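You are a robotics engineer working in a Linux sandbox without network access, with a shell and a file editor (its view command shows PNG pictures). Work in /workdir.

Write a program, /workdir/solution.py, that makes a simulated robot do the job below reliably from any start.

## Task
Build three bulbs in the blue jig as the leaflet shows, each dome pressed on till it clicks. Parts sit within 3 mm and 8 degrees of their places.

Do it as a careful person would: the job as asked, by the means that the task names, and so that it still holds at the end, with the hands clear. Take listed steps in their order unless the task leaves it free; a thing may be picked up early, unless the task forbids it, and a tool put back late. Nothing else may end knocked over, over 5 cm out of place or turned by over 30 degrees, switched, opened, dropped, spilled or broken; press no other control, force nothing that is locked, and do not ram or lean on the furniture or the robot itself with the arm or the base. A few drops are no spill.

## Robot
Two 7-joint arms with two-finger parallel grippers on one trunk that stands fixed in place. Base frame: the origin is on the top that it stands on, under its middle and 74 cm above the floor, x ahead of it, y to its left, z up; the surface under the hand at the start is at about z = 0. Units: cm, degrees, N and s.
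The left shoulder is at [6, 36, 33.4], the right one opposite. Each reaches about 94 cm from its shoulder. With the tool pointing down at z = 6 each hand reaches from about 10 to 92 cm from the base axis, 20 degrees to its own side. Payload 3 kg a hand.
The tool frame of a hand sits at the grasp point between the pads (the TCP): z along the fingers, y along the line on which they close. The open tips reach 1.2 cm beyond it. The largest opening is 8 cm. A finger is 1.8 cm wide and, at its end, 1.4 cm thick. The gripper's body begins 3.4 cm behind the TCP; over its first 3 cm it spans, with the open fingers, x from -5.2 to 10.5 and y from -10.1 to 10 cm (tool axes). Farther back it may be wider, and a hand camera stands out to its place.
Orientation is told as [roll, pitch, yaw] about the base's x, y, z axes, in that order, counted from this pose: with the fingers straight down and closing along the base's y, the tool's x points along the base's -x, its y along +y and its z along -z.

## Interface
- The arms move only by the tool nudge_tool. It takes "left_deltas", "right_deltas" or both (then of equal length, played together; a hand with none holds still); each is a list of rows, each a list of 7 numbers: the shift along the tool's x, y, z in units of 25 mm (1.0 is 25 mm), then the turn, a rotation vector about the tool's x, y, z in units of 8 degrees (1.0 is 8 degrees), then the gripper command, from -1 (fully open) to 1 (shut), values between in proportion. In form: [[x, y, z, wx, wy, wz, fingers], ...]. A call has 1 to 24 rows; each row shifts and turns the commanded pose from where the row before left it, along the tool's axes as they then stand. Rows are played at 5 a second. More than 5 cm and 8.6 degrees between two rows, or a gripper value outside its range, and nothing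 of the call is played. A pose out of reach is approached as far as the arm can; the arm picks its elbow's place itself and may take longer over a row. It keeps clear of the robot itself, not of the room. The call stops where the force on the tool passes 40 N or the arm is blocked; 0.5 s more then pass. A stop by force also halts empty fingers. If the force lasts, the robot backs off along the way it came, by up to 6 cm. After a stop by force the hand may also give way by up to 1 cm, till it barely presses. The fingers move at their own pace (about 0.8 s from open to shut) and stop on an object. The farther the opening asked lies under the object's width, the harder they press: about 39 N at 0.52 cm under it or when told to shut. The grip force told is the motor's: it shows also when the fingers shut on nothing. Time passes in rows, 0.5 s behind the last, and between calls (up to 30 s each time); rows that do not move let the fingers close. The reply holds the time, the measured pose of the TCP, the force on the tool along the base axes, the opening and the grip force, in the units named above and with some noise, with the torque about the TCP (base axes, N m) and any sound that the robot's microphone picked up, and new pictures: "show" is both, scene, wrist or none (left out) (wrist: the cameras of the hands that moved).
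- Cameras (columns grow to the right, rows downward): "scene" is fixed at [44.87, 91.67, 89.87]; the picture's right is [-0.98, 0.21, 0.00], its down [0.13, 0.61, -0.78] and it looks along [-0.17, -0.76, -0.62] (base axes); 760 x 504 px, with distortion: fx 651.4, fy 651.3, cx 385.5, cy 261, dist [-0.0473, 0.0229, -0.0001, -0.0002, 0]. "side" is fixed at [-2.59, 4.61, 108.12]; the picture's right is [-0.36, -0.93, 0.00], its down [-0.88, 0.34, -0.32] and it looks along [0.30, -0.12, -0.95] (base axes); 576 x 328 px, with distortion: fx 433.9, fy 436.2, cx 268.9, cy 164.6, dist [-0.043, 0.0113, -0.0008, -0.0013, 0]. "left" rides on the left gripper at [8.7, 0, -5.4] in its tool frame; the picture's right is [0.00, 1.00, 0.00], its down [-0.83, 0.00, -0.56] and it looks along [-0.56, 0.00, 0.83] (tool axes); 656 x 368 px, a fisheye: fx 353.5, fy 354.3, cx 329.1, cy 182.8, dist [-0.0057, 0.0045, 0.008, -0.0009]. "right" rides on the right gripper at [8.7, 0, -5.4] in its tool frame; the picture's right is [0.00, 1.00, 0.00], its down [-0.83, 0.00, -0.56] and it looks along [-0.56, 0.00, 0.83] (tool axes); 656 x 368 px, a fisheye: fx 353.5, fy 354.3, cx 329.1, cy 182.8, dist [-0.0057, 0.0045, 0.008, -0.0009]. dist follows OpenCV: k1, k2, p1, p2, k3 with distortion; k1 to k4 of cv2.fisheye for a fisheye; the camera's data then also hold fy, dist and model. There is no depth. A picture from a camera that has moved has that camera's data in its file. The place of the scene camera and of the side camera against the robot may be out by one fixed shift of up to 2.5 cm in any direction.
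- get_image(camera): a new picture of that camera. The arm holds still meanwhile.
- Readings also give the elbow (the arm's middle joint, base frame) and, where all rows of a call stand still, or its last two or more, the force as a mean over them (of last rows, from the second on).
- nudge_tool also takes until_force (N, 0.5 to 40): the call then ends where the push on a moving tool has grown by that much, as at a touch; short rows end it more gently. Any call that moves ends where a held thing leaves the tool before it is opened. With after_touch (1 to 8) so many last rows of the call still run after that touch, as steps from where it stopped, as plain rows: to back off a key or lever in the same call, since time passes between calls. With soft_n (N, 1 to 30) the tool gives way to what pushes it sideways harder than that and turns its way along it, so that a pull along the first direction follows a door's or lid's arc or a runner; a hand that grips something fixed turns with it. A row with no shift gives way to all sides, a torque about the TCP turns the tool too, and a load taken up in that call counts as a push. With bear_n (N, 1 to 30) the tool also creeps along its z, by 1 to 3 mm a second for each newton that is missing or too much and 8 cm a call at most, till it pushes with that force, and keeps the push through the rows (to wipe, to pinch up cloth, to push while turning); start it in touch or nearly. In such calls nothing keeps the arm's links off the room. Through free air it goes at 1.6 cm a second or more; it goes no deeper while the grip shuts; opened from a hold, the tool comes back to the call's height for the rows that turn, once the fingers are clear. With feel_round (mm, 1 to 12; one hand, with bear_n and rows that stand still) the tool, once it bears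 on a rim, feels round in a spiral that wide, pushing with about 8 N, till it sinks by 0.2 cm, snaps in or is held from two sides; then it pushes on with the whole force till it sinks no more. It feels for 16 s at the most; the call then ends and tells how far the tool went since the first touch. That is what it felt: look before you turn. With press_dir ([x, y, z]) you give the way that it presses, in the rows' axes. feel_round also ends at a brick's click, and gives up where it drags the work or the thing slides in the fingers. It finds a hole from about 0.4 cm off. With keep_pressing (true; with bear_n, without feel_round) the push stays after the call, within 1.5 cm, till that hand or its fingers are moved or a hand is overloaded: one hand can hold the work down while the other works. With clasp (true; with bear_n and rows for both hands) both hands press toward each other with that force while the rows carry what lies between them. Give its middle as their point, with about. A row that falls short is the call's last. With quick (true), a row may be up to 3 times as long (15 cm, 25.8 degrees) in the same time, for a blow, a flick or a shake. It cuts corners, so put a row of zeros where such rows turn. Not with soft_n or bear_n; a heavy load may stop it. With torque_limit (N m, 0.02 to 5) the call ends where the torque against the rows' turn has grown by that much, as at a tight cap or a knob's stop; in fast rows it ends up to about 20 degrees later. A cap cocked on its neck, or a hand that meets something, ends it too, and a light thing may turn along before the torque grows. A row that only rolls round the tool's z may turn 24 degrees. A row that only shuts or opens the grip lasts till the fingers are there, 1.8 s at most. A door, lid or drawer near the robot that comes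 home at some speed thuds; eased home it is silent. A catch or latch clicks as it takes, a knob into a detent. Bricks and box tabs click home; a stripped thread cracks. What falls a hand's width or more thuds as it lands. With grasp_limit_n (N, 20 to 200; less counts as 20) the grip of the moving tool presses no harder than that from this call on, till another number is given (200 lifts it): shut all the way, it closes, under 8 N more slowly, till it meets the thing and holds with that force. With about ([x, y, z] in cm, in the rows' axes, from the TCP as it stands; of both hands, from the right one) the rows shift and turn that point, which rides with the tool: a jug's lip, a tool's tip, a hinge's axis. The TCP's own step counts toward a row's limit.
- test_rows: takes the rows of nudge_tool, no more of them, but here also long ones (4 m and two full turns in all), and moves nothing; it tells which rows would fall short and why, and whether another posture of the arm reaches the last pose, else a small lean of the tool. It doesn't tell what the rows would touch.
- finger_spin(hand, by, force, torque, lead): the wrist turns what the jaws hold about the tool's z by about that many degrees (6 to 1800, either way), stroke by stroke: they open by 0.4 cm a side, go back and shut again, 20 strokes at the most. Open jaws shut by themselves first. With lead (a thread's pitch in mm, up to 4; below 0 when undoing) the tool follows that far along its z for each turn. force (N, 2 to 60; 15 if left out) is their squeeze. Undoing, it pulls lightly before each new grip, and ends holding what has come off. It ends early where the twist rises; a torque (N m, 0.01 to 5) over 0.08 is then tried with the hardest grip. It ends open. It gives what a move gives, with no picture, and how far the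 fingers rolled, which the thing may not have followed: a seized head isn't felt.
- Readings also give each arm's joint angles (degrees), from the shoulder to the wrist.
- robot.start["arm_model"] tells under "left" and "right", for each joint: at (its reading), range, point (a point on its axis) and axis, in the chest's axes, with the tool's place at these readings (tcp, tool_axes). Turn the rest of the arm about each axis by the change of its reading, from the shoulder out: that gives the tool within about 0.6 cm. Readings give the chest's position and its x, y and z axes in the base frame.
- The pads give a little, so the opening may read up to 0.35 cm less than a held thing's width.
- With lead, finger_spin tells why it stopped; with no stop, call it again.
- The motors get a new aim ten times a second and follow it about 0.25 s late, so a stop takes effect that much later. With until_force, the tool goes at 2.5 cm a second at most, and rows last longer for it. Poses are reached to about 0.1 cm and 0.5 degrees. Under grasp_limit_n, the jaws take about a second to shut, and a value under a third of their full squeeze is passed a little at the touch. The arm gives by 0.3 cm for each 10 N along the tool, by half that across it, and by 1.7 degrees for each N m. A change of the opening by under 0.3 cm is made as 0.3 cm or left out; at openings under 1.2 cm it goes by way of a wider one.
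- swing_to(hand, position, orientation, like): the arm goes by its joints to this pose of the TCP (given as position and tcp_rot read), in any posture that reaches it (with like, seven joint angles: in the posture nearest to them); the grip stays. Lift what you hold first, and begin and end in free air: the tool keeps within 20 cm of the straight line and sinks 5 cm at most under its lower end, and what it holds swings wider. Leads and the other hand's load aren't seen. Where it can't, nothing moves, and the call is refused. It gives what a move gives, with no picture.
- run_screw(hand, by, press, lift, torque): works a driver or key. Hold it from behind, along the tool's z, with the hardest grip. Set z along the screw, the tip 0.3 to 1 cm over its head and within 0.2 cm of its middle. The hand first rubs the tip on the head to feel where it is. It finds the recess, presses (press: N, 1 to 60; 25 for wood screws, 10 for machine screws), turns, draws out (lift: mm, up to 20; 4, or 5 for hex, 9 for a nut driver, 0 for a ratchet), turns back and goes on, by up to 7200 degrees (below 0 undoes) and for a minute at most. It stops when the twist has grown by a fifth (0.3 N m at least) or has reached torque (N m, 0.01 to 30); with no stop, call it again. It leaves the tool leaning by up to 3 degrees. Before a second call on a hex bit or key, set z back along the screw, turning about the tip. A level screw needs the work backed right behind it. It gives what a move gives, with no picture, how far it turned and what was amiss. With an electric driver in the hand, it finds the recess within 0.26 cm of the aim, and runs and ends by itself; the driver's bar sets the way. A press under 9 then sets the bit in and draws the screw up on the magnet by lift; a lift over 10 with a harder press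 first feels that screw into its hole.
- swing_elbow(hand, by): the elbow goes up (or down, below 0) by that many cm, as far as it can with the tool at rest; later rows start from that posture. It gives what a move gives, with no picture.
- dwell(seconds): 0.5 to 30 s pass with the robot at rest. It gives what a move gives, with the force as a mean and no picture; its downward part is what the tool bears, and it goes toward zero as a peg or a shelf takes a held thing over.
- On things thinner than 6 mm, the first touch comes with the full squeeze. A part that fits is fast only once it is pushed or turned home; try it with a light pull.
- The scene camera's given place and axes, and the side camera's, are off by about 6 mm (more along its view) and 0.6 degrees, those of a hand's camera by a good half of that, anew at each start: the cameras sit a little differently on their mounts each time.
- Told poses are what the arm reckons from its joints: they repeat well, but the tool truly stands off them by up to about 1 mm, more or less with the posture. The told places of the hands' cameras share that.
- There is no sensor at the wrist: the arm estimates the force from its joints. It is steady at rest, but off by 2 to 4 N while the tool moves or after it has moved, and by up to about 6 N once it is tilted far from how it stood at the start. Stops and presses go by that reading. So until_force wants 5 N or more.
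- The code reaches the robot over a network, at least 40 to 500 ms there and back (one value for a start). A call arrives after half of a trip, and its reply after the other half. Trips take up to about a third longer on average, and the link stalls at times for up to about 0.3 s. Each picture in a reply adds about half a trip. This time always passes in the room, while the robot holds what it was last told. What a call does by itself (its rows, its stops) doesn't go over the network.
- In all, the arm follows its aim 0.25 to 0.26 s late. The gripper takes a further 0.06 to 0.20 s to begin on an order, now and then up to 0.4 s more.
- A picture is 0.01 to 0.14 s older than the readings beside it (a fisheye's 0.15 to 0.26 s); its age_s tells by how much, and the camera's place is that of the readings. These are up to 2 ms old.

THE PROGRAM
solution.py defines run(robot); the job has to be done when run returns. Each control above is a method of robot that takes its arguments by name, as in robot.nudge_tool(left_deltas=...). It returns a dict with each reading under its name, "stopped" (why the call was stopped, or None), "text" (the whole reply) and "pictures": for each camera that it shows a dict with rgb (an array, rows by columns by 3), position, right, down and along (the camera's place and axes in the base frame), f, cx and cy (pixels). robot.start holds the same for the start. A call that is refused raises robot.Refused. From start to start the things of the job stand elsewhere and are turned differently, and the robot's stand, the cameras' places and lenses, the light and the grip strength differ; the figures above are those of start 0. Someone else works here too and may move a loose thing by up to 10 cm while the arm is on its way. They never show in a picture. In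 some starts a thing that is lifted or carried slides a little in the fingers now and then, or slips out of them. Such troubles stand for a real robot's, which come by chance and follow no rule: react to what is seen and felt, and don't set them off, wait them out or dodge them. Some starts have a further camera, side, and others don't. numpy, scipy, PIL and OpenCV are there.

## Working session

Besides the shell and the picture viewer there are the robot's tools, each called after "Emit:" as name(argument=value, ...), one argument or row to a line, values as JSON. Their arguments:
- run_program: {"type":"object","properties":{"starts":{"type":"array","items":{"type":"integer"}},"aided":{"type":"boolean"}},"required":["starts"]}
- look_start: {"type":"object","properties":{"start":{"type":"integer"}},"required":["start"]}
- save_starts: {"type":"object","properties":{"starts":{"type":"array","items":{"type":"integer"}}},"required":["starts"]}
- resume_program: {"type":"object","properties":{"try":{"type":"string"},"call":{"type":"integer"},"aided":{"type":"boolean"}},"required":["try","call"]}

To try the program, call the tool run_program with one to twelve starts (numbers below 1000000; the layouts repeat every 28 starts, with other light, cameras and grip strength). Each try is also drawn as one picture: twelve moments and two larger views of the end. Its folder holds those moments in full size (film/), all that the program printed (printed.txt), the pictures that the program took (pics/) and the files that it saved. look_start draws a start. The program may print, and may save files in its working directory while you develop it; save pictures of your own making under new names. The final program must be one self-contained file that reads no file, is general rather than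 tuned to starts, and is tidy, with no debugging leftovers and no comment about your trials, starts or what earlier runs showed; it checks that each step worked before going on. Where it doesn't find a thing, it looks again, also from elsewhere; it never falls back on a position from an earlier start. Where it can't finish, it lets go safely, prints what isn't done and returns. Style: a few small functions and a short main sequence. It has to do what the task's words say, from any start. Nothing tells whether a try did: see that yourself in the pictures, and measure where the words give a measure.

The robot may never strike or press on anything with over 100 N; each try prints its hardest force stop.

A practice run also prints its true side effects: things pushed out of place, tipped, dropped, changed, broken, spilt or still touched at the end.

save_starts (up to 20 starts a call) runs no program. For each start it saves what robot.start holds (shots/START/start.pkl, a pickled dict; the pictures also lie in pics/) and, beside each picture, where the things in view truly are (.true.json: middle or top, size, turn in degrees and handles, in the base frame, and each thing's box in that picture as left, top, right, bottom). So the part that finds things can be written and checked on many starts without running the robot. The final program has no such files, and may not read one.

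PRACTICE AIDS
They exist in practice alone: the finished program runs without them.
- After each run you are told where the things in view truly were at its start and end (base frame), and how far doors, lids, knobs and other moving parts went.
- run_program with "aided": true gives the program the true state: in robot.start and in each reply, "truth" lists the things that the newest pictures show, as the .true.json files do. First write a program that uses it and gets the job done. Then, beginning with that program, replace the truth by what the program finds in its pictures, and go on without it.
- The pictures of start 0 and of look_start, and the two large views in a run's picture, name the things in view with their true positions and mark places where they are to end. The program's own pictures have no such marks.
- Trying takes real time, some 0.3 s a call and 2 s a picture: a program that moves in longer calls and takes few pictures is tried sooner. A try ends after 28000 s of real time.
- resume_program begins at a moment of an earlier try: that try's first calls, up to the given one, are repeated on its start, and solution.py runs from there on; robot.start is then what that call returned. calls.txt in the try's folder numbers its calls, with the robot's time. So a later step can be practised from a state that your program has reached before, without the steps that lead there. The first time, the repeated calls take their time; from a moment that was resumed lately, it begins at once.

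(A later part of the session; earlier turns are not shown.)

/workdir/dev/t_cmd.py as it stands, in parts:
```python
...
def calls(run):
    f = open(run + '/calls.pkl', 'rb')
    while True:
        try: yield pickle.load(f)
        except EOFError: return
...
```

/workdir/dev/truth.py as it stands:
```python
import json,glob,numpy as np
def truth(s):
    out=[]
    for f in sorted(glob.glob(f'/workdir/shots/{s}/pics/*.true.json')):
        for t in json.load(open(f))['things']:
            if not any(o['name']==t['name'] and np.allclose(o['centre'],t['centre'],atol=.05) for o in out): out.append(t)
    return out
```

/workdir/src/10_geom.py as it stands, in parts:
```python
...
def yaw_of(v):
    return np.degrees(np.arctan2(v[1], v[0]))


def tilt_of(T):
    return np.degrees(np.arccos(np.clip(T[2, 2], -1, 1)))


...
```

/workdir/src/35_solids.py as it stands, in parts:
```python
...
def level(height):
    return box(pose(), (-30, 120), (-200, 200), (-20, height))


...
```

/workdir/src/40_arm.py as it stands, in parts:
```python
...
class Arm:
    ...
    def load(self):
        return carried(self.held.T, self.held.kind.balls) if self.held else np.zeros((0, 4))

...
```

```bash
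cd /workdir && awk '$1>=126 && $1<=196' runs/021_start109/log.txt | cut -c1-200 | grep -v REFUSED | head -60; awk '$1>=322 && $1<=350' runs/021_start109/trace.txt | cut -c1-200
```

```text
 127  218.8    pic 26 l T[ 30.91 -16.84  12.02][ 19.3  30.2 -62.8]
 127  218.8    pocket_turn = -3.00 
 127  218.8  inspect   <body [27.89 22.01  0.57] yaw0 tilt0.0 m0.91 d43>
 130  223.9    pic 27 l T[31.35 19.58 12.39][  9.7  33.4 -31.7]
 130  223.9    pocket_turn = -76.00 
 130  223.9  pick  <plan left <body [27.86 21.94  0.54] yaw-76 tilt0.0 m0.96 d21> cost4.9 sock2 goal[ 29.2  -21.82   1.2 ] g[ 0.  0. 30.]>
 135  234.6    pic 28 l T[27.92 21.92 10.16][  0.    0.1 -46.1]
 135  234.6    REFIT body True moved [ 0.   -0.02 -0.04] err [ 0.16  0.12 -0.1 ] tilt 0.0/0 yaw -76/-75.0
 144  251.9  insert  <plan left <body [27.86 21.92  0.5 ] yaw-76 tilt0.0 m0.96 d21> cost4.9 sock2 goal[ 29.2  -21.82   1.2 ] g[ 0.  0. 30.]>
 146  253.1    pic 29 l T[ 29.23 -21.83  11.17][ -0.2  -0.1 -60.2]
 146  253.1    HELD body m0.12 w5.59 prior err [-0.3   0.09 -1.49] err [-0.3   0.09 -1.49] tilt 0.3/4 yaw -90/-89.0
 146  253.1    SEAT shift [ 0.19  0.09 -0.13] err [-0.03  0.2   0.13] REL [0.27 0.12 1.62]
 149  257.1    ! row 6  F by as much  [ 29.41 -21.85   9.06] w 5.59 foot 2.68
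 152  259.3    pic 30 l T[ 29.38 -21.78  11.1 ][ -0.2  -0.1 -60.2]
 152  259.3    HELD body m0.31 w5.59 prior err [-0.1   0.03 -1.42] err [-0.1   0.03 -1.42] tilt 0.3/0 yaw -90/-89.0
 152  259.3    SEAT shift [ 0.18  0.08 -0.13] err [-0.03  0.19  0.13] REL [0.06 0.15 1.55]
 155  263.3    ! row 6  F by as much  [ 29.38 -21.76   9.05] w 5.59 foot 2.67
 158  265.4    pic 31 l T[ 29.38 -21.7   11.12][  0.3   0.5 -60.3]
 158  265.4    HELD body m0.27 w5.59 prior err [ 0.04  0.08 -1.44] err [ 0.04  0.08 -1.44] tilt 0.5/2 yaw -90/-89.0
 158  265.4    SEAT shift [ 0.18  0.11 -0.09] err [-0.01  0.2   0.09] REL [-0.04  0.12  1.53]
 161  269.5    ! row 6  F by as much  [ 29.29 -21.59   9.06] w 5.59 foot 2.68
 164  271.6    pic 32 l T[ 29.19 -21.51  11.11][  0.3  -0.2 -60.4]
 164  271.6    HELD body m0.33 w5.59 prior err [ 0.11  0.07 -1.43] err [ 0.11  0.07 -1.43] tilt 0.3/3 yaw -90/-89.0
 164  271.6    SEAT shift [ 0.19  0.07 -0.13] err [-0.05  0.19  0.13] REL [-0.16  0.12  1.56]
 166  273.9    ! row 2  F by as much  [ 29.5  -21.92  10.94] w 5.59 foot 4.56
 169  275.9    pic 33 l T[ 29.48 -21.86  11.22][  0.9  -0.1 -60.4]
 169  275.9    HELD body m0.24 w5.59 prior err [ 0.1   0.08 -1.44] err [ 0.1   0.08 -1.44] tilt 0.8/2 yaw -90/-89.0
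 169  275.9    SEAT shift [ 0.2   0.07 -0.11] err [-0.05  0.2   0.12] REL [-0.15  0.12  1.56]
 172  280.0    ! row 6  F by as much  [ 29.43 -21.75   9.05] w 5.59 foot 2.67
 175  282.4    pic 34 l T[ 29.53 -21.68  11.13][ -0.2   0.1 -60. ]
 175  282.4    HELD body m0.31 w5.59 prior err [-0.02  0.12 -1.45] err [-0.02  0.12 -1.45] tilt 0.2/1 yaw -90/-89.0
 175  282.4    SEAT shift [ 0.18  0.05 -0.09] err [-0.07  0.18  0.09] REL [-0.05  0.06  1.54]
 178  286.5    ! row 6  F by as much  [ 29.34 -21.89   9.05] w 5.59 foot 2.67
 181  288.6    pic 35 l T[ 29.29 -21.75  11.11][  0.7   0.1 -60.3]
 181  288.6    HELD body m0.32 w5.59 prior err [-0.03  0.1  -1.43] err [-0.03  0.1  -1.43] tilt 0.6/1 yaw -90/-89.0
 181  288.6    SEAT shift [ 0.19  0.1  -0.12] err [-0.02  0.21  0.12] REL [0.   0.1  1.56]
 184  292.9    ! row 6  F by as much  [ 29.16 -21.46   9.06] w 5.59 foot 2.68
 185  294.2    ! row 2  the held thing left the tool; the comman  [ 29.24 -21.31  11.19] w 2.42 foot 4.81
 185  294.2    STUCK the body has slipped out of the fingers
 185  294.2  recover  
 187  296.1    search   [body driver plate dome] [ 29.24 -21.31  11.19] 36
 190  299.6      pic 36 l T[ 37.71 -22.02  28.35][ 1.4 34.2 -4.5]
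 190  299.6  inspect   <body [ 29.37 -21.65   1.12] yaw0 tilt0.0 m1.00 d37>
 193  304.9    pic 37 l T[ 32.61 -24.32  12.92][ 11.6  32.9 -36.6]
 193  304.9    pocket_turn = -85.00 
 193  304.9  pick  <plan left <body [ 29.36 -21.65   1.12] yaw-85 tilt0.0 m0.93 d21> cost0.6 sock2 goal[ 29.2  -21.82   1.2 ] g[0. 0. 0.]>
 322  498.9 inspect r get_i  T[ 48.73 -41.25  11.99][ 2.2 34.4 -6.8] w0.00 F [-2.  0. -1.]   
 323  500.7 pick r nudge n1 g3.30 grasp=25 T[ 48.73 -41.25  11.98][ 2.2 34.4 -6.8] w3.30 F [-2.  0. -1.]   
 324  502.8 pick r swing off3 T[ 44.57 -40.66  10.17][  0.1   0.1 -14.9] w3.30 F [-2.  1. -2.] [ -8.   3.   1. 158.   0.  19.   8.]  
 325  503.9 pick r dwell  T[ 44.58 -40.66  10.16][  0.1   0.2 -14.8] w3.30 F [-2.  1. -2.]   
 326  503.9 pick r get_i  T[ 44.58 -40.66  10.16][  0.1   0.2 -14.8] w3.30 F [-2.  1. -2.]   
 327  505.0 pick r nudge n1 g3.30  T[ 44.58 -40.66  10.16][  0.1   0.2 -14.8] w3.30 F [-2.  1. -2.]   
 328  509.1 pick r nudge n9 g3.30 until=8 T[ 44.56 -40.62   1.62][  0.1   0.2 -14.8] w3.30 F [-0.  2. -2.]   
 329  510.7 pick r nudge n1 g0.00 grasp=25 T[ 44.56 -40.62   1.63][  0.1   0.2 -14.8] w1.09 F [-0.  2. -2.]   
 330  512.6 pick r nudge n6 g0.00  T[ 44.49 -40.61  10.22][  0.1   0.2 -14.8] w1.09 F [-1.  1. -1.]   
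 331  515.3  r swing off39 T[ 65.36 -34.57  41.69][-30.  -15.   -4.5] w1.09 F [-1.  1. -2.] [  3.   0.   7. 110. -36.  65.  29.]  
 332  517.0  r swing off75 T[ 62.45 -30.97  28.3 ][-23.  -14.9   1.1] w1.09 F [-3.  0.  5.] [-17.   3.  28. 126. -38.  46.  35.] stopped (right han 
 333  517.9 recover l nudge n1 g0.00 grasp=25 T[15.96 92.   54.37][ 13.9 -16.8  79.1] w0.00 F [0. 1. 0.]   
 334  519.8 put_aside r swing off12 T[ 46.06 -47.08  12.72][  0.1   0.1 -14.7] w1.07 F [-0.  0. -3.] [-31.   2.  15. 154.  -1.  25.  -0.]  
 335  521.0 put_aside r swing off1 T[ 46.08 -47.04   8.68][  0.4   0.  -14.6] w1.09 F [-1.  2. -2.] [-18.   9.   3. 153.  -0.  18.  -1.]  
 336  522.1 set_down r dwell  T[ 46.08 -47.05   8.68][  0.4   0.  -14.6] w1.09 F [-1.  2. -2.]   
 337  522.1 set_down r get_i  T[ 46.08 -47.05   8.68][  0.4   0.  -14.6] w1.09 F [-1.  2. -2.]   
 338  523.4 set_down r nudge n2 g0.00  T[ 46.19 -47.05   8.62][  0.7   6.3 -14.7] w1.09 F [-1.  3. -3.]   
 339  526.2 set_down r nudge n6 g0.00 until=8 T[ 46.18 -47.02   3.35][  0.7   6.3 -14.6] w1.09 F [-3.  0. -2.]   
 340  528.5 set_down r nudge n8 g0.00 until=6 T[ 46.23 -47.07   1.64][  0.7   6.3 -14.7] w1.09 F [-2.  3.  0.]  stopped in row 8 ( 
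 341  529.8 set_down r nudge n1 g3.30 grasp=25 T[ 46.23 -47.07   1.64][  0.7   6.3 -14.7] w3.30 F [-2.  2. -0.]   
 342  531.4 set_down r nudge n5 g3.30  T[ 46.18 -47.01   8.62][  0.9   6.6 -14.6] w3.30 F [-3.  3. -2.]   
 343  533.7 inspect r swing off2 T[ 50.07 -48.14  12.01][  4.6  34.  -15.2] w3.30 F [-3. -0. -1.] [-17.  23.   2. 119.  -1.  72.   1.]  
 344  534.9 inspect r dwell  T[ 50.07 -48.13  12.  ][  4.6  33.9 -15.2] w3.30 F [-3. -0. -1.]   
 345  534.9 inspect r get_i  T[ 50.07 -48.13  12.  ][  4.6  33.9 -15.2] w3.30 F [-3. -0. -1.]   
 346  536.2 pick r nudge n1 g3.30 grasp=25 T[ 50.07 -48.13  12.  ][  4.6  33.9 -15.2] w3.30 F [-3. -0. -1.]   
 347  538.4 pick r swing off0 T[ 46.04 -47.07  10.21][ -0.1   0.  -15.2] w3.30 F [ 1.  0. -1.] [-17.   6.   2. 153.  -1.  21.   0.]  
 348  539.5 pick r dwell  T[ 46.04 -47.06  10.19][ -0.1   0.1 -15.2] w3.30 F [ 1.  0. -1.]   
 349  539.5 pick r get_i  T[ 46.04 -47.06  10.19][ -0.1   0.1 -15.2] w3.30 F [ 1.  0. -1.]   
 350  540.5 pick r nudge n1 g3.30  T[ 46.04 -47.06  10.19][ -0.1   0.1 -15.2] w3.30 F [ 1.  0. -1.]   
```

```bash
cd /workdir && cat > dev/t_off.py <<'EOF'
exec(open('/workdir/dev/lib.py').read())
offs=[]
for run in sorted(glob.glob(f'/workdir/runs/{sys.argv[1]}_*')):
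    f=open(run+'/calls.pkl','rb'); last={}; n=0
    while True:
        try: c,a,r=pickle.load(f)
        except EOFError: break
        n+=1
        if c=='swing_to':
            h=a['hand']; q=np.array(r[h+'_joint angles']); off=np.abs(q-a['like']).max(); offs.append(off)
            if off>float(sys.argv[2]): print(run[-3:],n,h[0],'from',np.array(last.get(h,[0])).astype(int),'like',np.array(a['like']).astype(int),'got',q.astype(int),'w',r[h+'_width'],str(r['stopped'] or '')[:120])
        for h in ('left','right'): last[h]=r.get(h+'_joint angles',last.get(h))
offs=np.array(offs); print(len(offs),[(t,int((offs>t).sum())) for t in (3,5,8,12,20,30)])
EOF
python3 dev/t_off.py 021 13 | cut -c1-280; cat src/30_kin.py | sed -n 1,95p
```

```text
106 315 r from [-29   9  28 125  76  -2 -65] like [ 44   0   9 157   0  21  -6] got [ 27   0  26 157   0  21  -6] w 1.08 
109 295 r from [-75 -10  -4 105   0  64   0] like [-72   0  36 107  75  22 -65] got [-59   0  23 107  75  22 -64] w 3.28 
109 306 r from [-22  14  55 148  71  -3 -72] like [ 41   0  12 157   0  21 -19] got [ 24   1  28 157   0  21 -19] w 1.09 
109 331 r from [ -7   2   1 158   0  19   7] like [-35   0  46 110 -36  65  29] got [  2   0   7 110 -36  64  29] w 1.09 
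109 332 r from [  2   0   7 110 -36  64  29] like [-70  51 102 163 -65  56  47] got [-17   3  27 126 -38  46  35] w 1.09 stopped (right hand): the force on the tool passed its limit at 50 N (the readings are from after the stop); the command
109 360 r from [-18  38  85 115 -42  68  43] like [ 51  20  28 137 -22  26  24] got [ -3  32  72 122 -39  55  40] w 0.0 stopped (right hand): the held thing left the tool; the commanded pose is now the measured one
109 500 r from [ -38   13   78  149  153  -30 -178] like [-79 -14  55 137  93 -31 -95] got [-101  -28   70  133  115  -17 -111] w 0.0 
t94 123 l from [-77 -10  -2 105   0  64   0] like [-26   1   0  98   0  74  -2] got [-46   1  19  98  -1  74  -2] w 7.75 
t95 269 r from [-50  -5  -5 161   0  58   0] like [ -74    2   -1  155 -158  -27 -155] got [ -60    2  -16  156 -156  -27 -157] w 3.3 
t95 280 r from [-60   1   0 154 -82   8 -83] like [-34   0 -12 153  -7  43 -10] got [-50   0   4 153  -7  43 -10] w 1.09 
t95 297 r from [-66  -5 -16 160  -1  58   1] like [-103    2   -1  156 -157  -27 -154] got [ -89    2  -15  156 -156  -27 -155] w 3.26 
t95 306 r from [ -98    2   -6  156 -158  -27 -153] like [-104    3    5  144 -144  -15 -128] got [ -91    3   -8  145 -140  -15 -132] w 1.09 
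t97 72 r from [-70   1  45 156   0  68   0] like [   0  -25   -6  150  158  -27 -201] got [  15  -27  -15  152  142  -29 -183] w 8.0 
t97 562 l from [ 43  44  32  91 -28  52 -31] like [  0 -25   0 125   0  80  20] got [ 42  43  32  92 -28  52 -30] w 0.0 stopped (left hand): the force on the tool passed its limit at 40 N (the readings are from after the stop); the commande
1111 [(3, 258), (5, 98), (8, 44), (12, 17), (20, 5), (30, 4)]
# ---------------------------------------------------------------- arm kinematics

class Chain:
    """An arm's kinematics, from robot.start['arm_model']. Joint angles are as read."""

    def __init__(self, model, chest):
        points, axes = np.array(model['point']) + chest, unit(np.array(model['axis']))
        tcp = np.array(model['tcp']) + chest
        for j in range(6, -1, -1):      # stretch the arm straight up, where all readings are 0
            R = turn(axes[j], -model['at'][j])
            points[j + 1:] = (points[j + 1:] - points[j]) @ R.T + points[j]
            axes[j + 1:] = axes[j + 1:] @ R.T
            tcp = R @ (tcp - points[j]) + points[j]
        self.points, self.axes, self.tcp = points, np.round(axes), tcp
        self.shoulder = points[0]
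        self.signs = self.axes.sum(1)
        self.low, self.high = np.array(model['range']).T

    def frames(self, q):
        """For postures q (n, 7): how each link has moved from the stretched arm (n, 7, 4, 4)."""
        q = np.atleast_2d(q)
        out = np.zeros((len(q), 7, 4, 4))
        T = np.eye(4)
        for j in range(7):
            step = np.tile(np.eye(4), (len(q), 1, 1))
            step[:, :3, :3] = turn(self.axes[j], q[:, j])
            step[:, :3, 3] = self.points[j] - step[:, :3, :3] @ self.points[j]
            T = out[:, j] = T @ step
        return out

    def tool(self, q):
        return self.frames(q)[:, 6] @ pose(self.tcp)

    def balls(self, q):
        """The balls round the links (n, m, 4)."""
        F = self.frames(q)[:, LINK_BALLS[:, 0].astype(int)]
        centres = np.einsum('nmij,mj->nmi', F[..., :3, :3], LINK_BALLS[:, 1:4] + self.shoulder) + F[..., :3, 3]
        return np.concatenate([centres, np.broadcast_to(LINK_BALLS[:, 4:], centres.shape[:2] + (1,))], -1)

    def slack(self, q):
        """How far each posture keeps from the nearest end of a joint's range."""
        return np.minimum(q - self.low, self.high - q).min(-1)

    def postures(self, T, step=4.0):
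        """The postures that reach T, in closed form for each of many angles of the last joint."""
        upper, fore = self.points[3] - self.points[0], self.points[4] - self.points[3]
        q7 = np.tile(np.arange(self.low[6], self.high[6], step), 2)
        R6 = T[:3, :3] @ turn(Z, -q7 * self.signs[6])
        reach = T[:3, 3] - R6 @ (self.tcp - self.points[4]) - self.shoulder
        with np.errstate(invalid='ignore', divide='ignore'):
            bend = np.arccos(((reach ** 2).sum(1) - upper @ upper - fore @ fore)
                             / (2 * np.linalg.norm(upper) * np.linalg.norm(fore)))
            q4 = np.degrees(bend + np.arctan2(upper[0], upper[2]) - np.arctan2(fore[0], fore[2]))
            in4 = turn(Y, -np.nan_to_num(q4)) @ upper + fore
            in6 = np.einsum('nji,nj->ni', R6, reach)
            spread = np.arccos(in4[:, 2] / np.hypot(in6[:, 0], in6[:, 2]))
        q6 = np.degrees(np.repeat([1, -1], len(q7) // 2) * spread - np.arctan2(in6[:, 0], in6[:, 2]))
        ok = np.isfinite(q4 + q6)
        if not ok.any():
            return np.zeros((0, 7))
        q4, q6, q7, in4, in6, R6 = (a[ok] for a in (q4, q6, q7, in4, in6, R6))
        q5 = yaw_of(in4.T) - yaw_of(np.einsum('nij,nj->in', turn(Y, q6), in6))
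        R3 = R6 @ turn(Y, -q6) @ turn(Z, -q5) @ turn(Y, -q4)
        q1, q3 = yaw_of(R3[:, :, 2].T), yaw_of([-R3[:, 2, 0], R3[:, 2, 1]])
        q2 = np.degrees(np.arccos(np.clip(R3[:, 2, 2], -1, 1)))
        q = np.vstack([np.stack([q1, q2, q3, q4, q5, q6, q7 * self.signs[6]], 1),
                       np.stack([q1 + 180, -q2, q3 + 180, q4, q5, q6, q7 * self.signs[6]], 1)]) * self.signs
        middle = (self.low + self.high) / 2
        q = wrap(q - middle) + middle
        return q[self.slack(q) > 0]

    def follow(self, q, T, lever=25.0, slack=1.0):
        """The postures near q (n, 7) that come nearest to T, and whether each of them gets there."""
        q = np.array(q, float, ndmin=2)
        for _ in range(15):
            F = self.frames(q)
            tcp = F[:, 6, :3, :3] @ self.tcp + F[:, 6, :3, 3]
            spin = Rotation.from_matrix(T[..., :3, :3] @ F[:, 6, :3, :3].transpose(0, 2, 1)).as_rotvec()
            error = np.hstack([T[..., :3, 3] - tcp, lever * spin])
            size = np.linalg.norm(error, axis=1)
            if size.max() < 0.02:
                break
            axes = np.einsum('njab,jb->nja', F[..., :3, :3], self.axes)
            points = np.einsum('njab,jb->nja', F[..., :3, :3], self.points) + F[..., :3, 3]
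            J = np.concatenate([np.cross(axes, tcp[:, None] - points), lever * axes], 2)
            error *= np.minimum(1, 5 / np.maximum(size, 1e-9))[:, None]
            pull = np.linalg.solve(J.transpose(0, 2, 1) @ J + 0.5 * np.eye(6), error[..., None])
            q = np.clip(q + np.degrees(J @ pull)[..., 0], self.low + slack, self.high - slack)
        return q, size < 0.1
```

```bash
cd /workdir && awk '$1>=545 && $1<=566' runs/021_start97/trace.txt | cut -c1-170; grep -E "NO ROUTE" runs/021_*/log.txt | cut -c1-300; awk '$1>=150' runs/021_start100/log.txt | grep -v -E "REFUSED|pic |SEAT|HELD" | cut -c1-170 | tail -32
```

```text
 545  937.4 insert l nudge n5 g8.00 until=8 T[ 29.31 -29.16   9.37][  -0.3   -0.  -118. ] w8.00 F [ 2. -0. -1.]   
 546  939.6 insert l nudge n1 g0.00 grasp=25 T[ 29.3  -29.16   9.37][  -0.3   -0.  -118. ] w5.58 F [ 2. -0. -2.]   
 547  940.9 insert l nudge n3 g0.00  T[ 29.34 -29.11  13.65][  -0.3   -0.  -118. ] w5.58 F [ 0.  1. -2.]   
 548  942.0 insert l dwell  T[ 29.35 -29.12  13.64][  -0.3   -0.  -118. ] w5.58 F [ 0.  1. -2.]   
 549  942.0 insert l get_i  T[ 29.35 -29.12  13.64][  -0.3   -0.  -118. ] w5.58 F [ 0.  1. -2.]   
 550  943.1 insert l nudge n1 g0.00  T[ 29.29 -28.94  13.63][  -0.3   -0.  -118. ] w5.58 F [ 1.  1. -2.]   
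 551  945.1 insert l nudge n4 g0.00 until=8 T[ 29.32 -28.97  10.31][  -0.3   -0.  -118. ] w5.58 F [ 1. -2. -0.]   
 552  946.9 insert l nudge n6 g0.00 until=6 T[ 29.35 -28.99   9.37][  -0.3   -0.  -118. ] w5.58 F [ 1.  1. -2.]  stopped in row 6 ( 
 553  947.9 insert l nudge n1 g7.20 grasp=25 T[ 29.35 -28.99   9.36][  -0.3   -0.  -118. ] w7.18 F [ 1.  1. -2.]   
 554  949.2 press l nudge n3 g7.20  T[ 29.38 -28.94  13.39][  -0.3   -0.  -118. ] w7.18 F [ 1. -1. -3.]   
 555  952.0 press l nudge n1 g0.00 grasp=25 T[ 29.38 -28.95  13.37][  -0.2    0.  -118. ] w0.00 F [ 1. -1. -3.]   
 556  952.9 press l nudge n1 g0.00 until=8 T[ 29.25 -29.18  13.35][  -0.2    0.  -118. ] w0.00 F [ 1.  0. -1.]   
 557  954.9 press l nudge n6 g0.00 until=20 T[ 29.34 -29.54  13.13][  -0.3   -0.9 -118. ] w0.00 F [1. 0. 0.]  stopped in row 6 ( 
 558  957.1 press l nudge n7 g0.00 until=30 T[ 29.39 -29.7   13.11][  -0.3   -0.2 -118. ] w0.00 F [0. 2. 4.]  stopped in row 7 ( 
 559  959.4 press l nudge n8 g0.00 until=37 T[ 29.35 -29.62  13.04][  -0.2   -1.  -118.1] w0.00 F [ 0.  1. 38.]   
 560  960.2 recover l nudge n1 g0.00 grasp=25 T[ 29.35 -29.62  13.04][  -0.2   -1.  -118.1] w0.00 F [ 0.  0. 38.]   
 561  961.1 recover r nudge n1 g0.00 grasp=25 T[ 15.9  -92.11  54.37][-13.9 -16.7 -79. ] w0.00 F [ 2. -2.  1.]   
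 562  962.9 inspect l swing off69 T[ 30.38 -28.76  13.13][   0.3   -0.4 -115.5] w0.00 F [0. 1. 2.] [ 43.  44.  32.  92. -28.  52. -30.] stopped (left hand 
 563  965.9 inspect l swing off1 T[48.11 36.01 46.26][-0.1 -0.  20.3] w0.00 F [-0. -0. -2.] [  1. -25.  -1. 125.  -0.  80.  20.]  
 564  969.7 inspect l swing off3 T[15.95 92.02 54.35][ 13.9 -16.8  79.2] w0.00 F [ 2.  1. -1.] [-77. -10.  -3. 105.  -0.  65.   0.]  
 565  971.8 inspect r swing off1 T[ 49.51 -70.29  17.86][ 11.2  33.1 -37.3] w0.00 F [ 2. -2. -2.] [-42.  32.   4.  94.  -2.  88.   2.]  
 566  973.0 inspect r dwell  T[ 49.37 -70.35  17.92][ 11.4  32.9 -37.6] w0.00 F [ 2. -0. -2.]   
runs/021_start100/log.txt: 137  242.5  NO ROUTE right [  69.7   10.7    6.2  156.3 -158.7  -29.  -161.2] [-134.85   76.06   91.1   159.94  -76.7    93.72   24.03] [  3.65 -17.16  10.32  29.14 -51.76  11.37]
runs/021_start84/log.txt: 301  557.7    NO ROUTE left [-77.4 -10.   -2.4 104.9  -0.5  65.3   0.3] [ 133.57   11.78  -67.43  155.93 -150.1   -22.21   72.54] [15.81 92.04 54.39 12.01 12.93 10.15]
runs/021_start84/log.txt: 310  577.8    NO ROUTE left [-77.3 -10.   -2.4 104.9  -0.5  65.3   0.3] [ 142.71   17.11  -79.93  158.36 -136.43  -24.86 -123.56] [15.91 92.02 54.39 12.03 12.95 10.15]
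 151  267.2        ! row 8   F by as muc  [ 36.1  -79.03   6.4 ] w 5.65 foot -0.13
 153  269.5    search   [body driver plate dome] [  3.66 -17.21  10.28] 36
 153  269.5  inspect   <body [ 36.   -78.96   0.  ] yaw-150 tilt0.0 m1.00 dinf>
 156  273.3    pocket_turn = 0.00 
 156  273.3  pick  <plan right <body [ 36.02 -78.96  -0.14] yaw-150 tilt0.0 m0.93 d20> cost5.5 sock1 goal[ 29.15 -42.96   1.2 ] g[ 0.  0. 60.]>
 160  278.6    REFIT body True moved [ 0.04 -0.03 -0.01] err [-0.04  0.01 -0.15] tilt 0.0/0 yaw -150/-149.0
 169  297.0  insert  <plan right <body [ 36.06 -78.99  -0.15] yaw-150 tilt0.0 m0.93 d20> cost5.5 sock1 goal[ 29.15 -42.96   1.2 ] g[ 0.  0. 60.]>
 174  303.1    ! row 11 : F by as mu  [ 29.23 -43.03   7.37] w 5.69 foot 1.06
 181  312.9    pocket_turn = 1.00 
 181  312.9  inspect   <driver [ 32.57 -16.2    0.6 ] yaw176 tilt0.0 m0.95 d25>
 184  317.4  pick  <plan left <driver [ 32.53 -16.12   0.6 ] yaw174 tilt0.0 m0.90 d21> cost4.0 sockNone goal[ 12.   -12.96   0.  ] g[  0.   0. 180.]>
 191  334.0    REFIT driver True moved [ 0.09 -0.16  0.  ] err [ 0.02 -0.08  0.  ] tilt 0.0/0 yaw 172/172.0
 197  343.9  set_down  <plan left <driver [ 32.62 -16.28   0.6 ] yaw172 tilt0.0 m0.90 d21> cost4.0 sockNone goal[ 12.   -12.96   0.  ] g[  0.   0. 180.]>
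 202  350.2    ! row 7  F by as much  [ 12.02 -12.95   3.72] w 0.79 foot 0.02
 204  352.6  inspect   <plate [ 24.36 -61.93  -0.01] yaw0 tilt0.0 m1.00 d45>
 210  365.0  pick  <plan right <plate [ 24.46 -61.82   0.  ] yaw0 tilt0.0 m1.00 d20> cost4.5 sockNone goal[ 36.   -78.96   0.  ] g[ -0.   0. -45.]>
 214  372.1    REFIT plate True moved [ 0.    0.   -0.06] err [-0.04 -0.01 -0.05] tilt 0.0/0 yaw 0/41.0
 219  384.0  set_down  <plan right <plate [ 24.46 -61.81  -0.05] yaw0 tilt0.0 m1.00 d20> cost4.5 sockNone goal[ 36.   -78.96   0.  ] g[ -0.   0. -45.]>
 224  391.2    ! row 8   F by as muc  [ 36.02 -78.94   1.53] w 1.12 foot -0.16
 230  400.7  real 437.7257921695709 cpu 42.014397148
```

View /workdir/runs/021_start100/film.png

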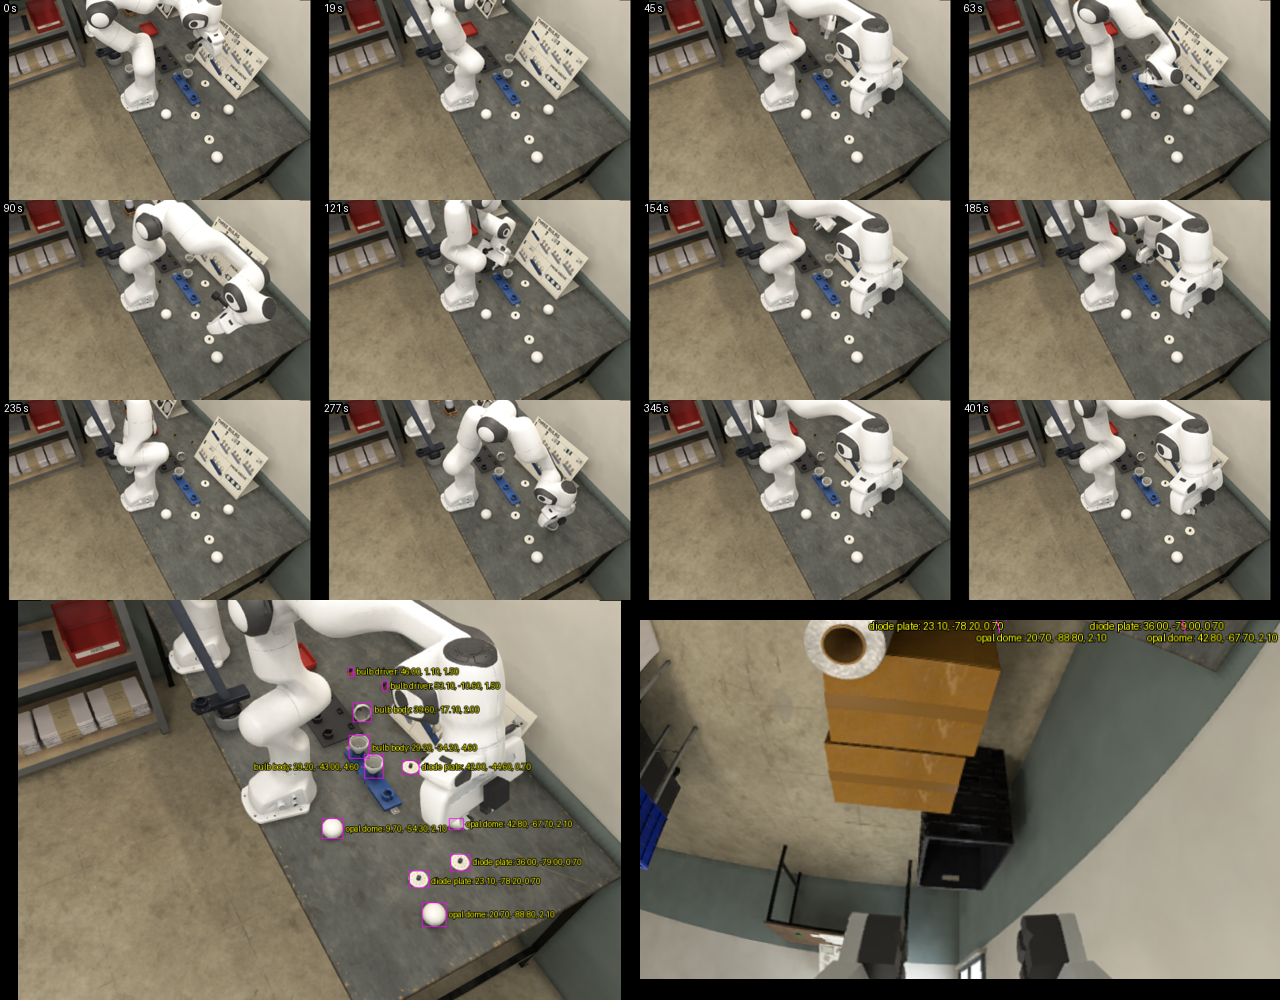

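```bash
cd /workdir
cat dev/t_plan.py; cat dev/mock.py | head -40; cat src/35_solids.py
```

```text
exec(open('/workdir/dev/lib.py').read()); exec(open('/workdir/dev/mock.py').read()); exec(open('/workdir/dev/truth.py').read())
KN={k.name:k for k in KINDS}
def load(s):
    f=sorted(glob.glob(f'/workdir/runs/*_start{s}/bench.pkl'))[-1]
    d=pickle.load(open(f,'rb')); b=Bench()
    for k in 'jig tray fixed screens seen'.split(): setattr(b,k,d[k])
    b.parts=[Part(KN[n],T,m,dd) for n,T,m,dd in d['parts']]
    if abs(b.fixed[4][1][0]-14.6)<.01: b.fixed[4:5]=[box(b.jig, (-12.5, 12.5), (-3, 3), (0, JIG_TOP)),*[drum(b.jig @ pose(x * X), 0.5, (0, 0.55)) for x in (-13.55, 13.55)]]
    m=Mock(s); reading=dict(m.start)
    arms=L,R=Arm(m,reading,'left'),Arm(m,reading,'right'); L.other,R.other=R,L
    for a in arms: a.park(Bench().solids())
    return arms,b,d
def desc(p): return '%s c%.1f s%s lean%.0f'%(p.arm.name[0],p.cost,p.socket if p.socket is not None else p.goal[:2,3].round(),np.degrees(np.arccos(-(p.part.T@p.grasp.tool)[2,2])))
if __name__=='__main__':
  for s in map(int,sys.argv[1:]):
    arms,b,d=load(s); out=[]; t0=time.process_time()
    for kind in KINDS:
      for _ in range(12):
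        if not b.open_sockets(kind): break
        t=time.process_time()
        p=choose_plan(arms,b,kind); dt=time.process_time()-t; dt=' %.0fs'%dt if dt>8 else ''
        if p is None:
            part=b.loose(kind)[0]; out.append('FAIL %s%s%s socks%s'%(kind.name,part.middle[:2].round(),dt,b.open_sockets(kind))); b.parts.remove(part); k=b.open_sockets(kind)[0]; part.T=b.seat(kind,k); b.bulbs[k].append(part); continue
        lean=round(180-tilt_of(p.grasp.tool))
        out.append(p.part.kind.name[:2]+('' if p.socket is not None else '%s>%s'%(p.part.middle[:2].round(),p.goal[:2,3].round())).replace('.','').replace('  ',' ').replace('[ ','[')+p.arm.name[0].upper()+'%.0f'%p.cost+('/%d'%lean if lean else '')+dt)
        p.part.T=p.goal; p.part.moved=True
        if p.socket is not None: b.parts.remove(p.part); p.part.T=b.seat(kind,p.socket); b.bulbs[p.socket].append(p.part)
    print(s%28,b.jig[1,3].round(),' '.join(out),'%.0fs'%(time.process_time()-t0),flush=True)
# kinematic stand-in for the robot
class Mock:
    class Refused(Exception): pass
    def __init__(s, n):
        s.start = pickle.load(open(f'/workdir/shots/{n % 28}/start.pkl', 'rb'))
        s.C = {h: Chain(s.start['arm_model'][h], np.array(s.start['chest position'])) for h in ('left', 'right')}
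        s.q = {h: np.array(s.start[h + '_joint angles']) for h in s.C}
        s.w = {h: 8.0 for h in s.C}; s.clock = 0; s.log = []
        s.cam = {h: inv(s.C[h].tool(s.q[h])[0]) @ View(s.start['pictures'][h]).told for h in s.C}
    def reply(s, dt=1):
        s.clock += dt
        r = {'stopped': None, 'clock': s.clock, 'text': '', 'pictures': {}}
        for h in s.C:
            T = s.C[h].tool(s.q[h])[0]
            r.update({h + '_position': T[:3, 3].tolist(), h + '_tcp_rot': Rotation.from_matrix(T[:3, :3] @ DOWN).as_euler('xyz', True).tolist(),
                      h + '_joint angles': s.q[h].tolist(), h + '_width': s.w[h], h + '_ft_force': [0, 0, 0]})
        return r
    def swing_to(s, hand, position, orientation, like):
        T = pose(position, Rotation.from_euler('xyz', orientation, True).as_matrix() @ DOWN)
        q, ok = s.C[hand].follow(like, T)
        if not ok[0]: raise s.Refused('mock')
        dt = 1.3 + np.abs(q[0] - s.q[hand]).max() / 50
        s.q[hand] = q[0]; s.log.append('swing'); return s.reply(dt)
    def nudge_tool(s, left_deltas=None, right_deltas=None, **kw):
        for h, rows in (('left', left_deltas), ('right', right_deltas)):
            if rows is None: continue
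            T = s.C[h].tool(s.q[h])[0]
            for r in rows:
                r = np.array(r); assert np.linalg.norm(r[:3]) <= 2.001 and np.linalg.norm(r[3:6]) * 8 <= 8.6
                T = T @ twist(np.r_[r[:3] * 2.5, r[3:6] * 8]); s.q[h] = s.C[h].follow(s.q[h], T)[0][0]; s.w[h] = 4 - 4 * r[6]
        s.log.append('nudge'); return s.reply(0.6 + 0.2 * len(rows or left_deltas))
    def dwell(s, seconds): return s.reply(seconds)
    def get_image(s, camera):
        r = s.reply(0.1); T = s.C[camera].tool(s.q[camera])[0] @ s.cam[camera]; s.log.append('pic')
        r['pictures'] = {camera: dict(s.start['pictures'][camera], position=T[:3, 3], right=T[:3, 0], down=T[:3, 1], along=T[:3, 2])}
        return r
# ---------------------------------------------------------------- solids and clearance

def box(T, x, y, z):
    """A box in the frame T, from its spans along the axes."""
    spans = np.array([x, y, z], float)
    return inv(T @ pose(spans.mean(1))), (spans[:, 1] - spans[:, 0]) / 2


def drum(T, radius, z):
    """A cylinder round the z axis of the frame T."""
    return inv(T @ pose([0, 0, np.mean(z)])), np.array([radius, (z[1] - z[0]) / 2])


def clearance(balls, solids, cap=8.0):
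    """How far each set of balls (..., n, 4: centre and radius) keeps from the solids, up to cap."""
    least = np.full(balls.shape[:-1], cap)
    centres = balls[..., :3].reshape(-1, 3)
    low, high = centres.min(0), centres.max(0)
    for to_solid, half in solids:
        middle = inv(to_solid)[:3, 3]
        if np.linalg.norm(middle - np.clip(middle, low, high)) > np.linalg.norm(half) + cap + 7:
            continue
        p = np.abs(apply(to_solid, balls[..., :3]))
        if len(half) == 2:
            p = np.stack([np.hypot(p[..., 0], p[..., 1]), p[..., 2]], -1)
        p -= half
        depth = np.linalg.norm(np.maximum(p, 0), axis=-1) + np.minimum(p.max(-1), 0)
        least = np.minimum(least, depth - balls[..., 3])
    return least.min(-1)


def balls_of(points, radius):
    return np.hstack([points, np.full((len(points), 1), radius)])


def carried(T, balls):
    """Balls moved by a pose or by each of a stack of poses."""
    centres = np.einsum('...ij,nj->...ni', T[..., :3, :3], balls[:, :3]) + T[..., None, :3, 3]
    return np.concatenate([centres, np.broadcast_to(balls[:, 3:], centres.shape[:-1] + (1,))], -1)


PALM = np.vstack([
    balls_of(grid([-1.3, 1.3], np.linspace(-9.5, 9.5, 11), [-4.1]), 0.75),
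    balls_of(grid([0], np.linspace(-8.2, 8.2, 7), [-5.8, -8.6]), 2.25),
    balls_of(grid([-4.3], [-0.8, 0.8], [-5.1, -7.0]), 1.05),
    balls_of(grid([9.3], [-0.6, 0.6], [-5.4]), 0.85),
    [[8.9, 0, -6.3, 1.8], [6, 0, -8, 1.5], [0, 0, -10.5, 3.3], [0, 0, -14, 4.6]],
    balls_of(grid([0], [-6.5, 6.5], [-13]), 2.6)])


def finger_balls(opening):
    pad = balls_of(grid([-0.55, 0.55], opening / 2 + np.array([0.35, 1.05]), [0.85, -0.2]), 0.4)
    root = balls_of(grid([0], [opening / 2 + 1.4], [-1.4, -2.6]), 1.2)
    return np.vstack([pad, root, pad * [1, -1, 1, 1], root * [1, -1, 1, 1]])


def hand_balls(opening):
    return np.vstack([PALM, finger_balls(opening)])


def lowest(balls):
    return (balls[..., 2] - balls[..., 3]).min(-1)


# Balls round the links of the stretched arm: link, place from the shoulder, radius.
LINK_BALLS = np.array([
    [0, 0, 0, -15, 6], [0, 0, 0, -8, 6.3], [0, 0, 0, 0, 6.3], [0, 0, 7, 0, 6], [0, 0, -7, 0, 6],
    [1, 0, 0, 8, 6.5], [1, 0, 0, 15, 6], [2, 0, 0, 21, 6], [2, 3, 0, 27, 6],
    [2, 8.25, 5.5, 31.6, 5.8], [2, 8.25, -5.5, 31.6, 5.8], [3, 4, 0, 37, 6], [3, 0, 0, 42, 5.7],
    [4, 0, 0, 48, 5.5], [4, 0, 0, 55, 6], [4, 0, 5, 62, 4], [4, 0, -5, 62, 4],
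    [4, 0, 6, 70, 5.3], [4, 0, -6, 70, 5.3], [4, 0, 0, 70, 5.3],
    [5, -8.8, 0, 68, 4.8], [5, -8.8, 0, 73, 4.8]], float)


def apart(balls, others):
    """The least gap between each set of balls (n, a, 4) and the others (n or 1, b, 4)."""
    offsets = balls[:, :, None, :3] - others[:, None, :, :3]
    return (np.sqrt((offsets ** 2).sum(-1)) - balls[:, :, None, 3] - others[:, None, :, 3]).min((1, 2))


def level(height):
    return box(pose(), (-30, 120), (-200, 200), (-20, height))


WALL = box(pose(), (74, 120), (-200, 200), (0, 150))
MAST = [drum(pose(), 5.3, (0, 6)), box(pose(), (-12, 7.6), (-3.4, 3.4), (5, 11)),
        box(pose([0, 0, 10], turn(Y, -10)), (-7, 1), (-2.5, 2.5), (0, 110))]
```

```bash
cd /workdir && cat > dev/t_100.py <<'EOF'
import sys; sys.argv=['x']; __name__='x'
exec(open('/workdir/dev/t_plan.py').read())
arms,b,d=load(100)
for p in b.parts: print(p.kind.name,p.T[:3,3],round(tilt_of(p.T)),round(p.match,2))
print(b.tray[:3,3],yaw_of(b.tray[:3,0]))
EOF
python3 dev/t_100.py; grep -E "inspect|search|pick " runs/021_start100/log.txt | cut -c1-150 | head -20
```

```text
dome [ 42.69 -67.71  -0.  ] 0 1.0
dome [ 20.58 -88.91   0.  ] 0 1.0
plate [ 22.97 -78.22  -0.  ] 0 1.0
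plate [ 24.36 -61.93  -0.01] 0 1.0
plate [ 41.92 -44.7    0.  ] 0 1.0
body [ 41.21 -26.15  -0.03] 0 0.9
body [ 33.61 -36.81  -0.03] 0 0.9
driver [ 32.56 -16.11   0.6 ] 0 0.95
driver [ 53.   -10.64   0.  ] 0 0.98
dome [  9.59 -54.32   0.  ] 0 1.0
driver [ 17.27 -31.49   0.  ] 0 0.92
body [  3.67 -17.11  -0.01] 0 0.74
[ 29. -14.   0.] -89.99999999999999
  66  109.3  search   [body driver plate dome] [ 29.15 -42.96  -0.  ] 36
  66  109.3  inspect   <driver [ 17.27 -31.49   0.  ] yaw-164 tilt0.0 m0.92 d43>
  69  121.9  pick  <plan left <driver [ 17.28 -31.48   0.  ] yaw-160 tilt0.0 m0.90 d22> cost9.8 sockNone goal[46.    1.04  0.  ] g[-83.   0. 160.]>
  91  163.8  inspect   <body [ 33.61 -36.81  -0.03] yaw0 tilt0.0 m0.90 d42>
  95  169.2  pick  <plan left <body [ 33.78 -36.89  -0.03] yaw-28 tilt0.0 m0.98 d21> cost6.8 sock0 goal[ 29.15 -34.16   1.2 ] g[  0.  -0. -45.]>
 117  200.3  inspect   <body [ 41.21 -26.15  -0.03] yaw0 tilt0.0 m0.90 d44>
 120  203.5  inspect   <body [  3.67 -17.11  -0.01] yaw0 tilt0.0 m0.74 d46>
 124  212.6  pick  <plan right <body [  3.81 -17.28  -0.04] yaw-53 tilt0.0 m0.96 d21> cost9.1 sock2 goal[ 29.14 -51.76   1.2 ] g[-14.  14.  89.]>
 153  269.5    search   [body driver plate dome] [  3.66 -17.21  10.28] 36
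 153  269.5  inspect   <body [ 36.   -78.96   0.  ] yaw-150 tilt0.0 m1.00 dinf>
 156  273.3  pick  <plan right <body [ 36.02 -78.96  -0.14] yaw-150 tilt0.0 m0.93 d20> cost5.5 sock1 goal[ 29.15 -42.96   1.2 ] g[ 0.  0. 60.]>
 181  312.9  inspect   <driver [ 32.57 -16.2    0.6 ] yaw176 tilt0.0 m0.95 d25>
 184  317.4  pick  <plan left <driver [ 32.53 -16.12   0.6 ] yaw174 tilt0.0 m0.90 d21> cost4.0 sockNone goal[ 12.   -12.96   0.  ] g[  0.   0. 180.]>
 204  352.6  inspect   <plate [ 24.36 -61.93  -0.01] yaw0 tilt0.0 m1.00 d45>
 210  365.0  pick  <plan right <plate [ 24.46 -61.82   0.  ] yaw0 tilt0.0 m1.00 d20> cost4.5 sockNone goal[ 36.   -78.96   0.  ] g[ -0.   0. -45.]>
```

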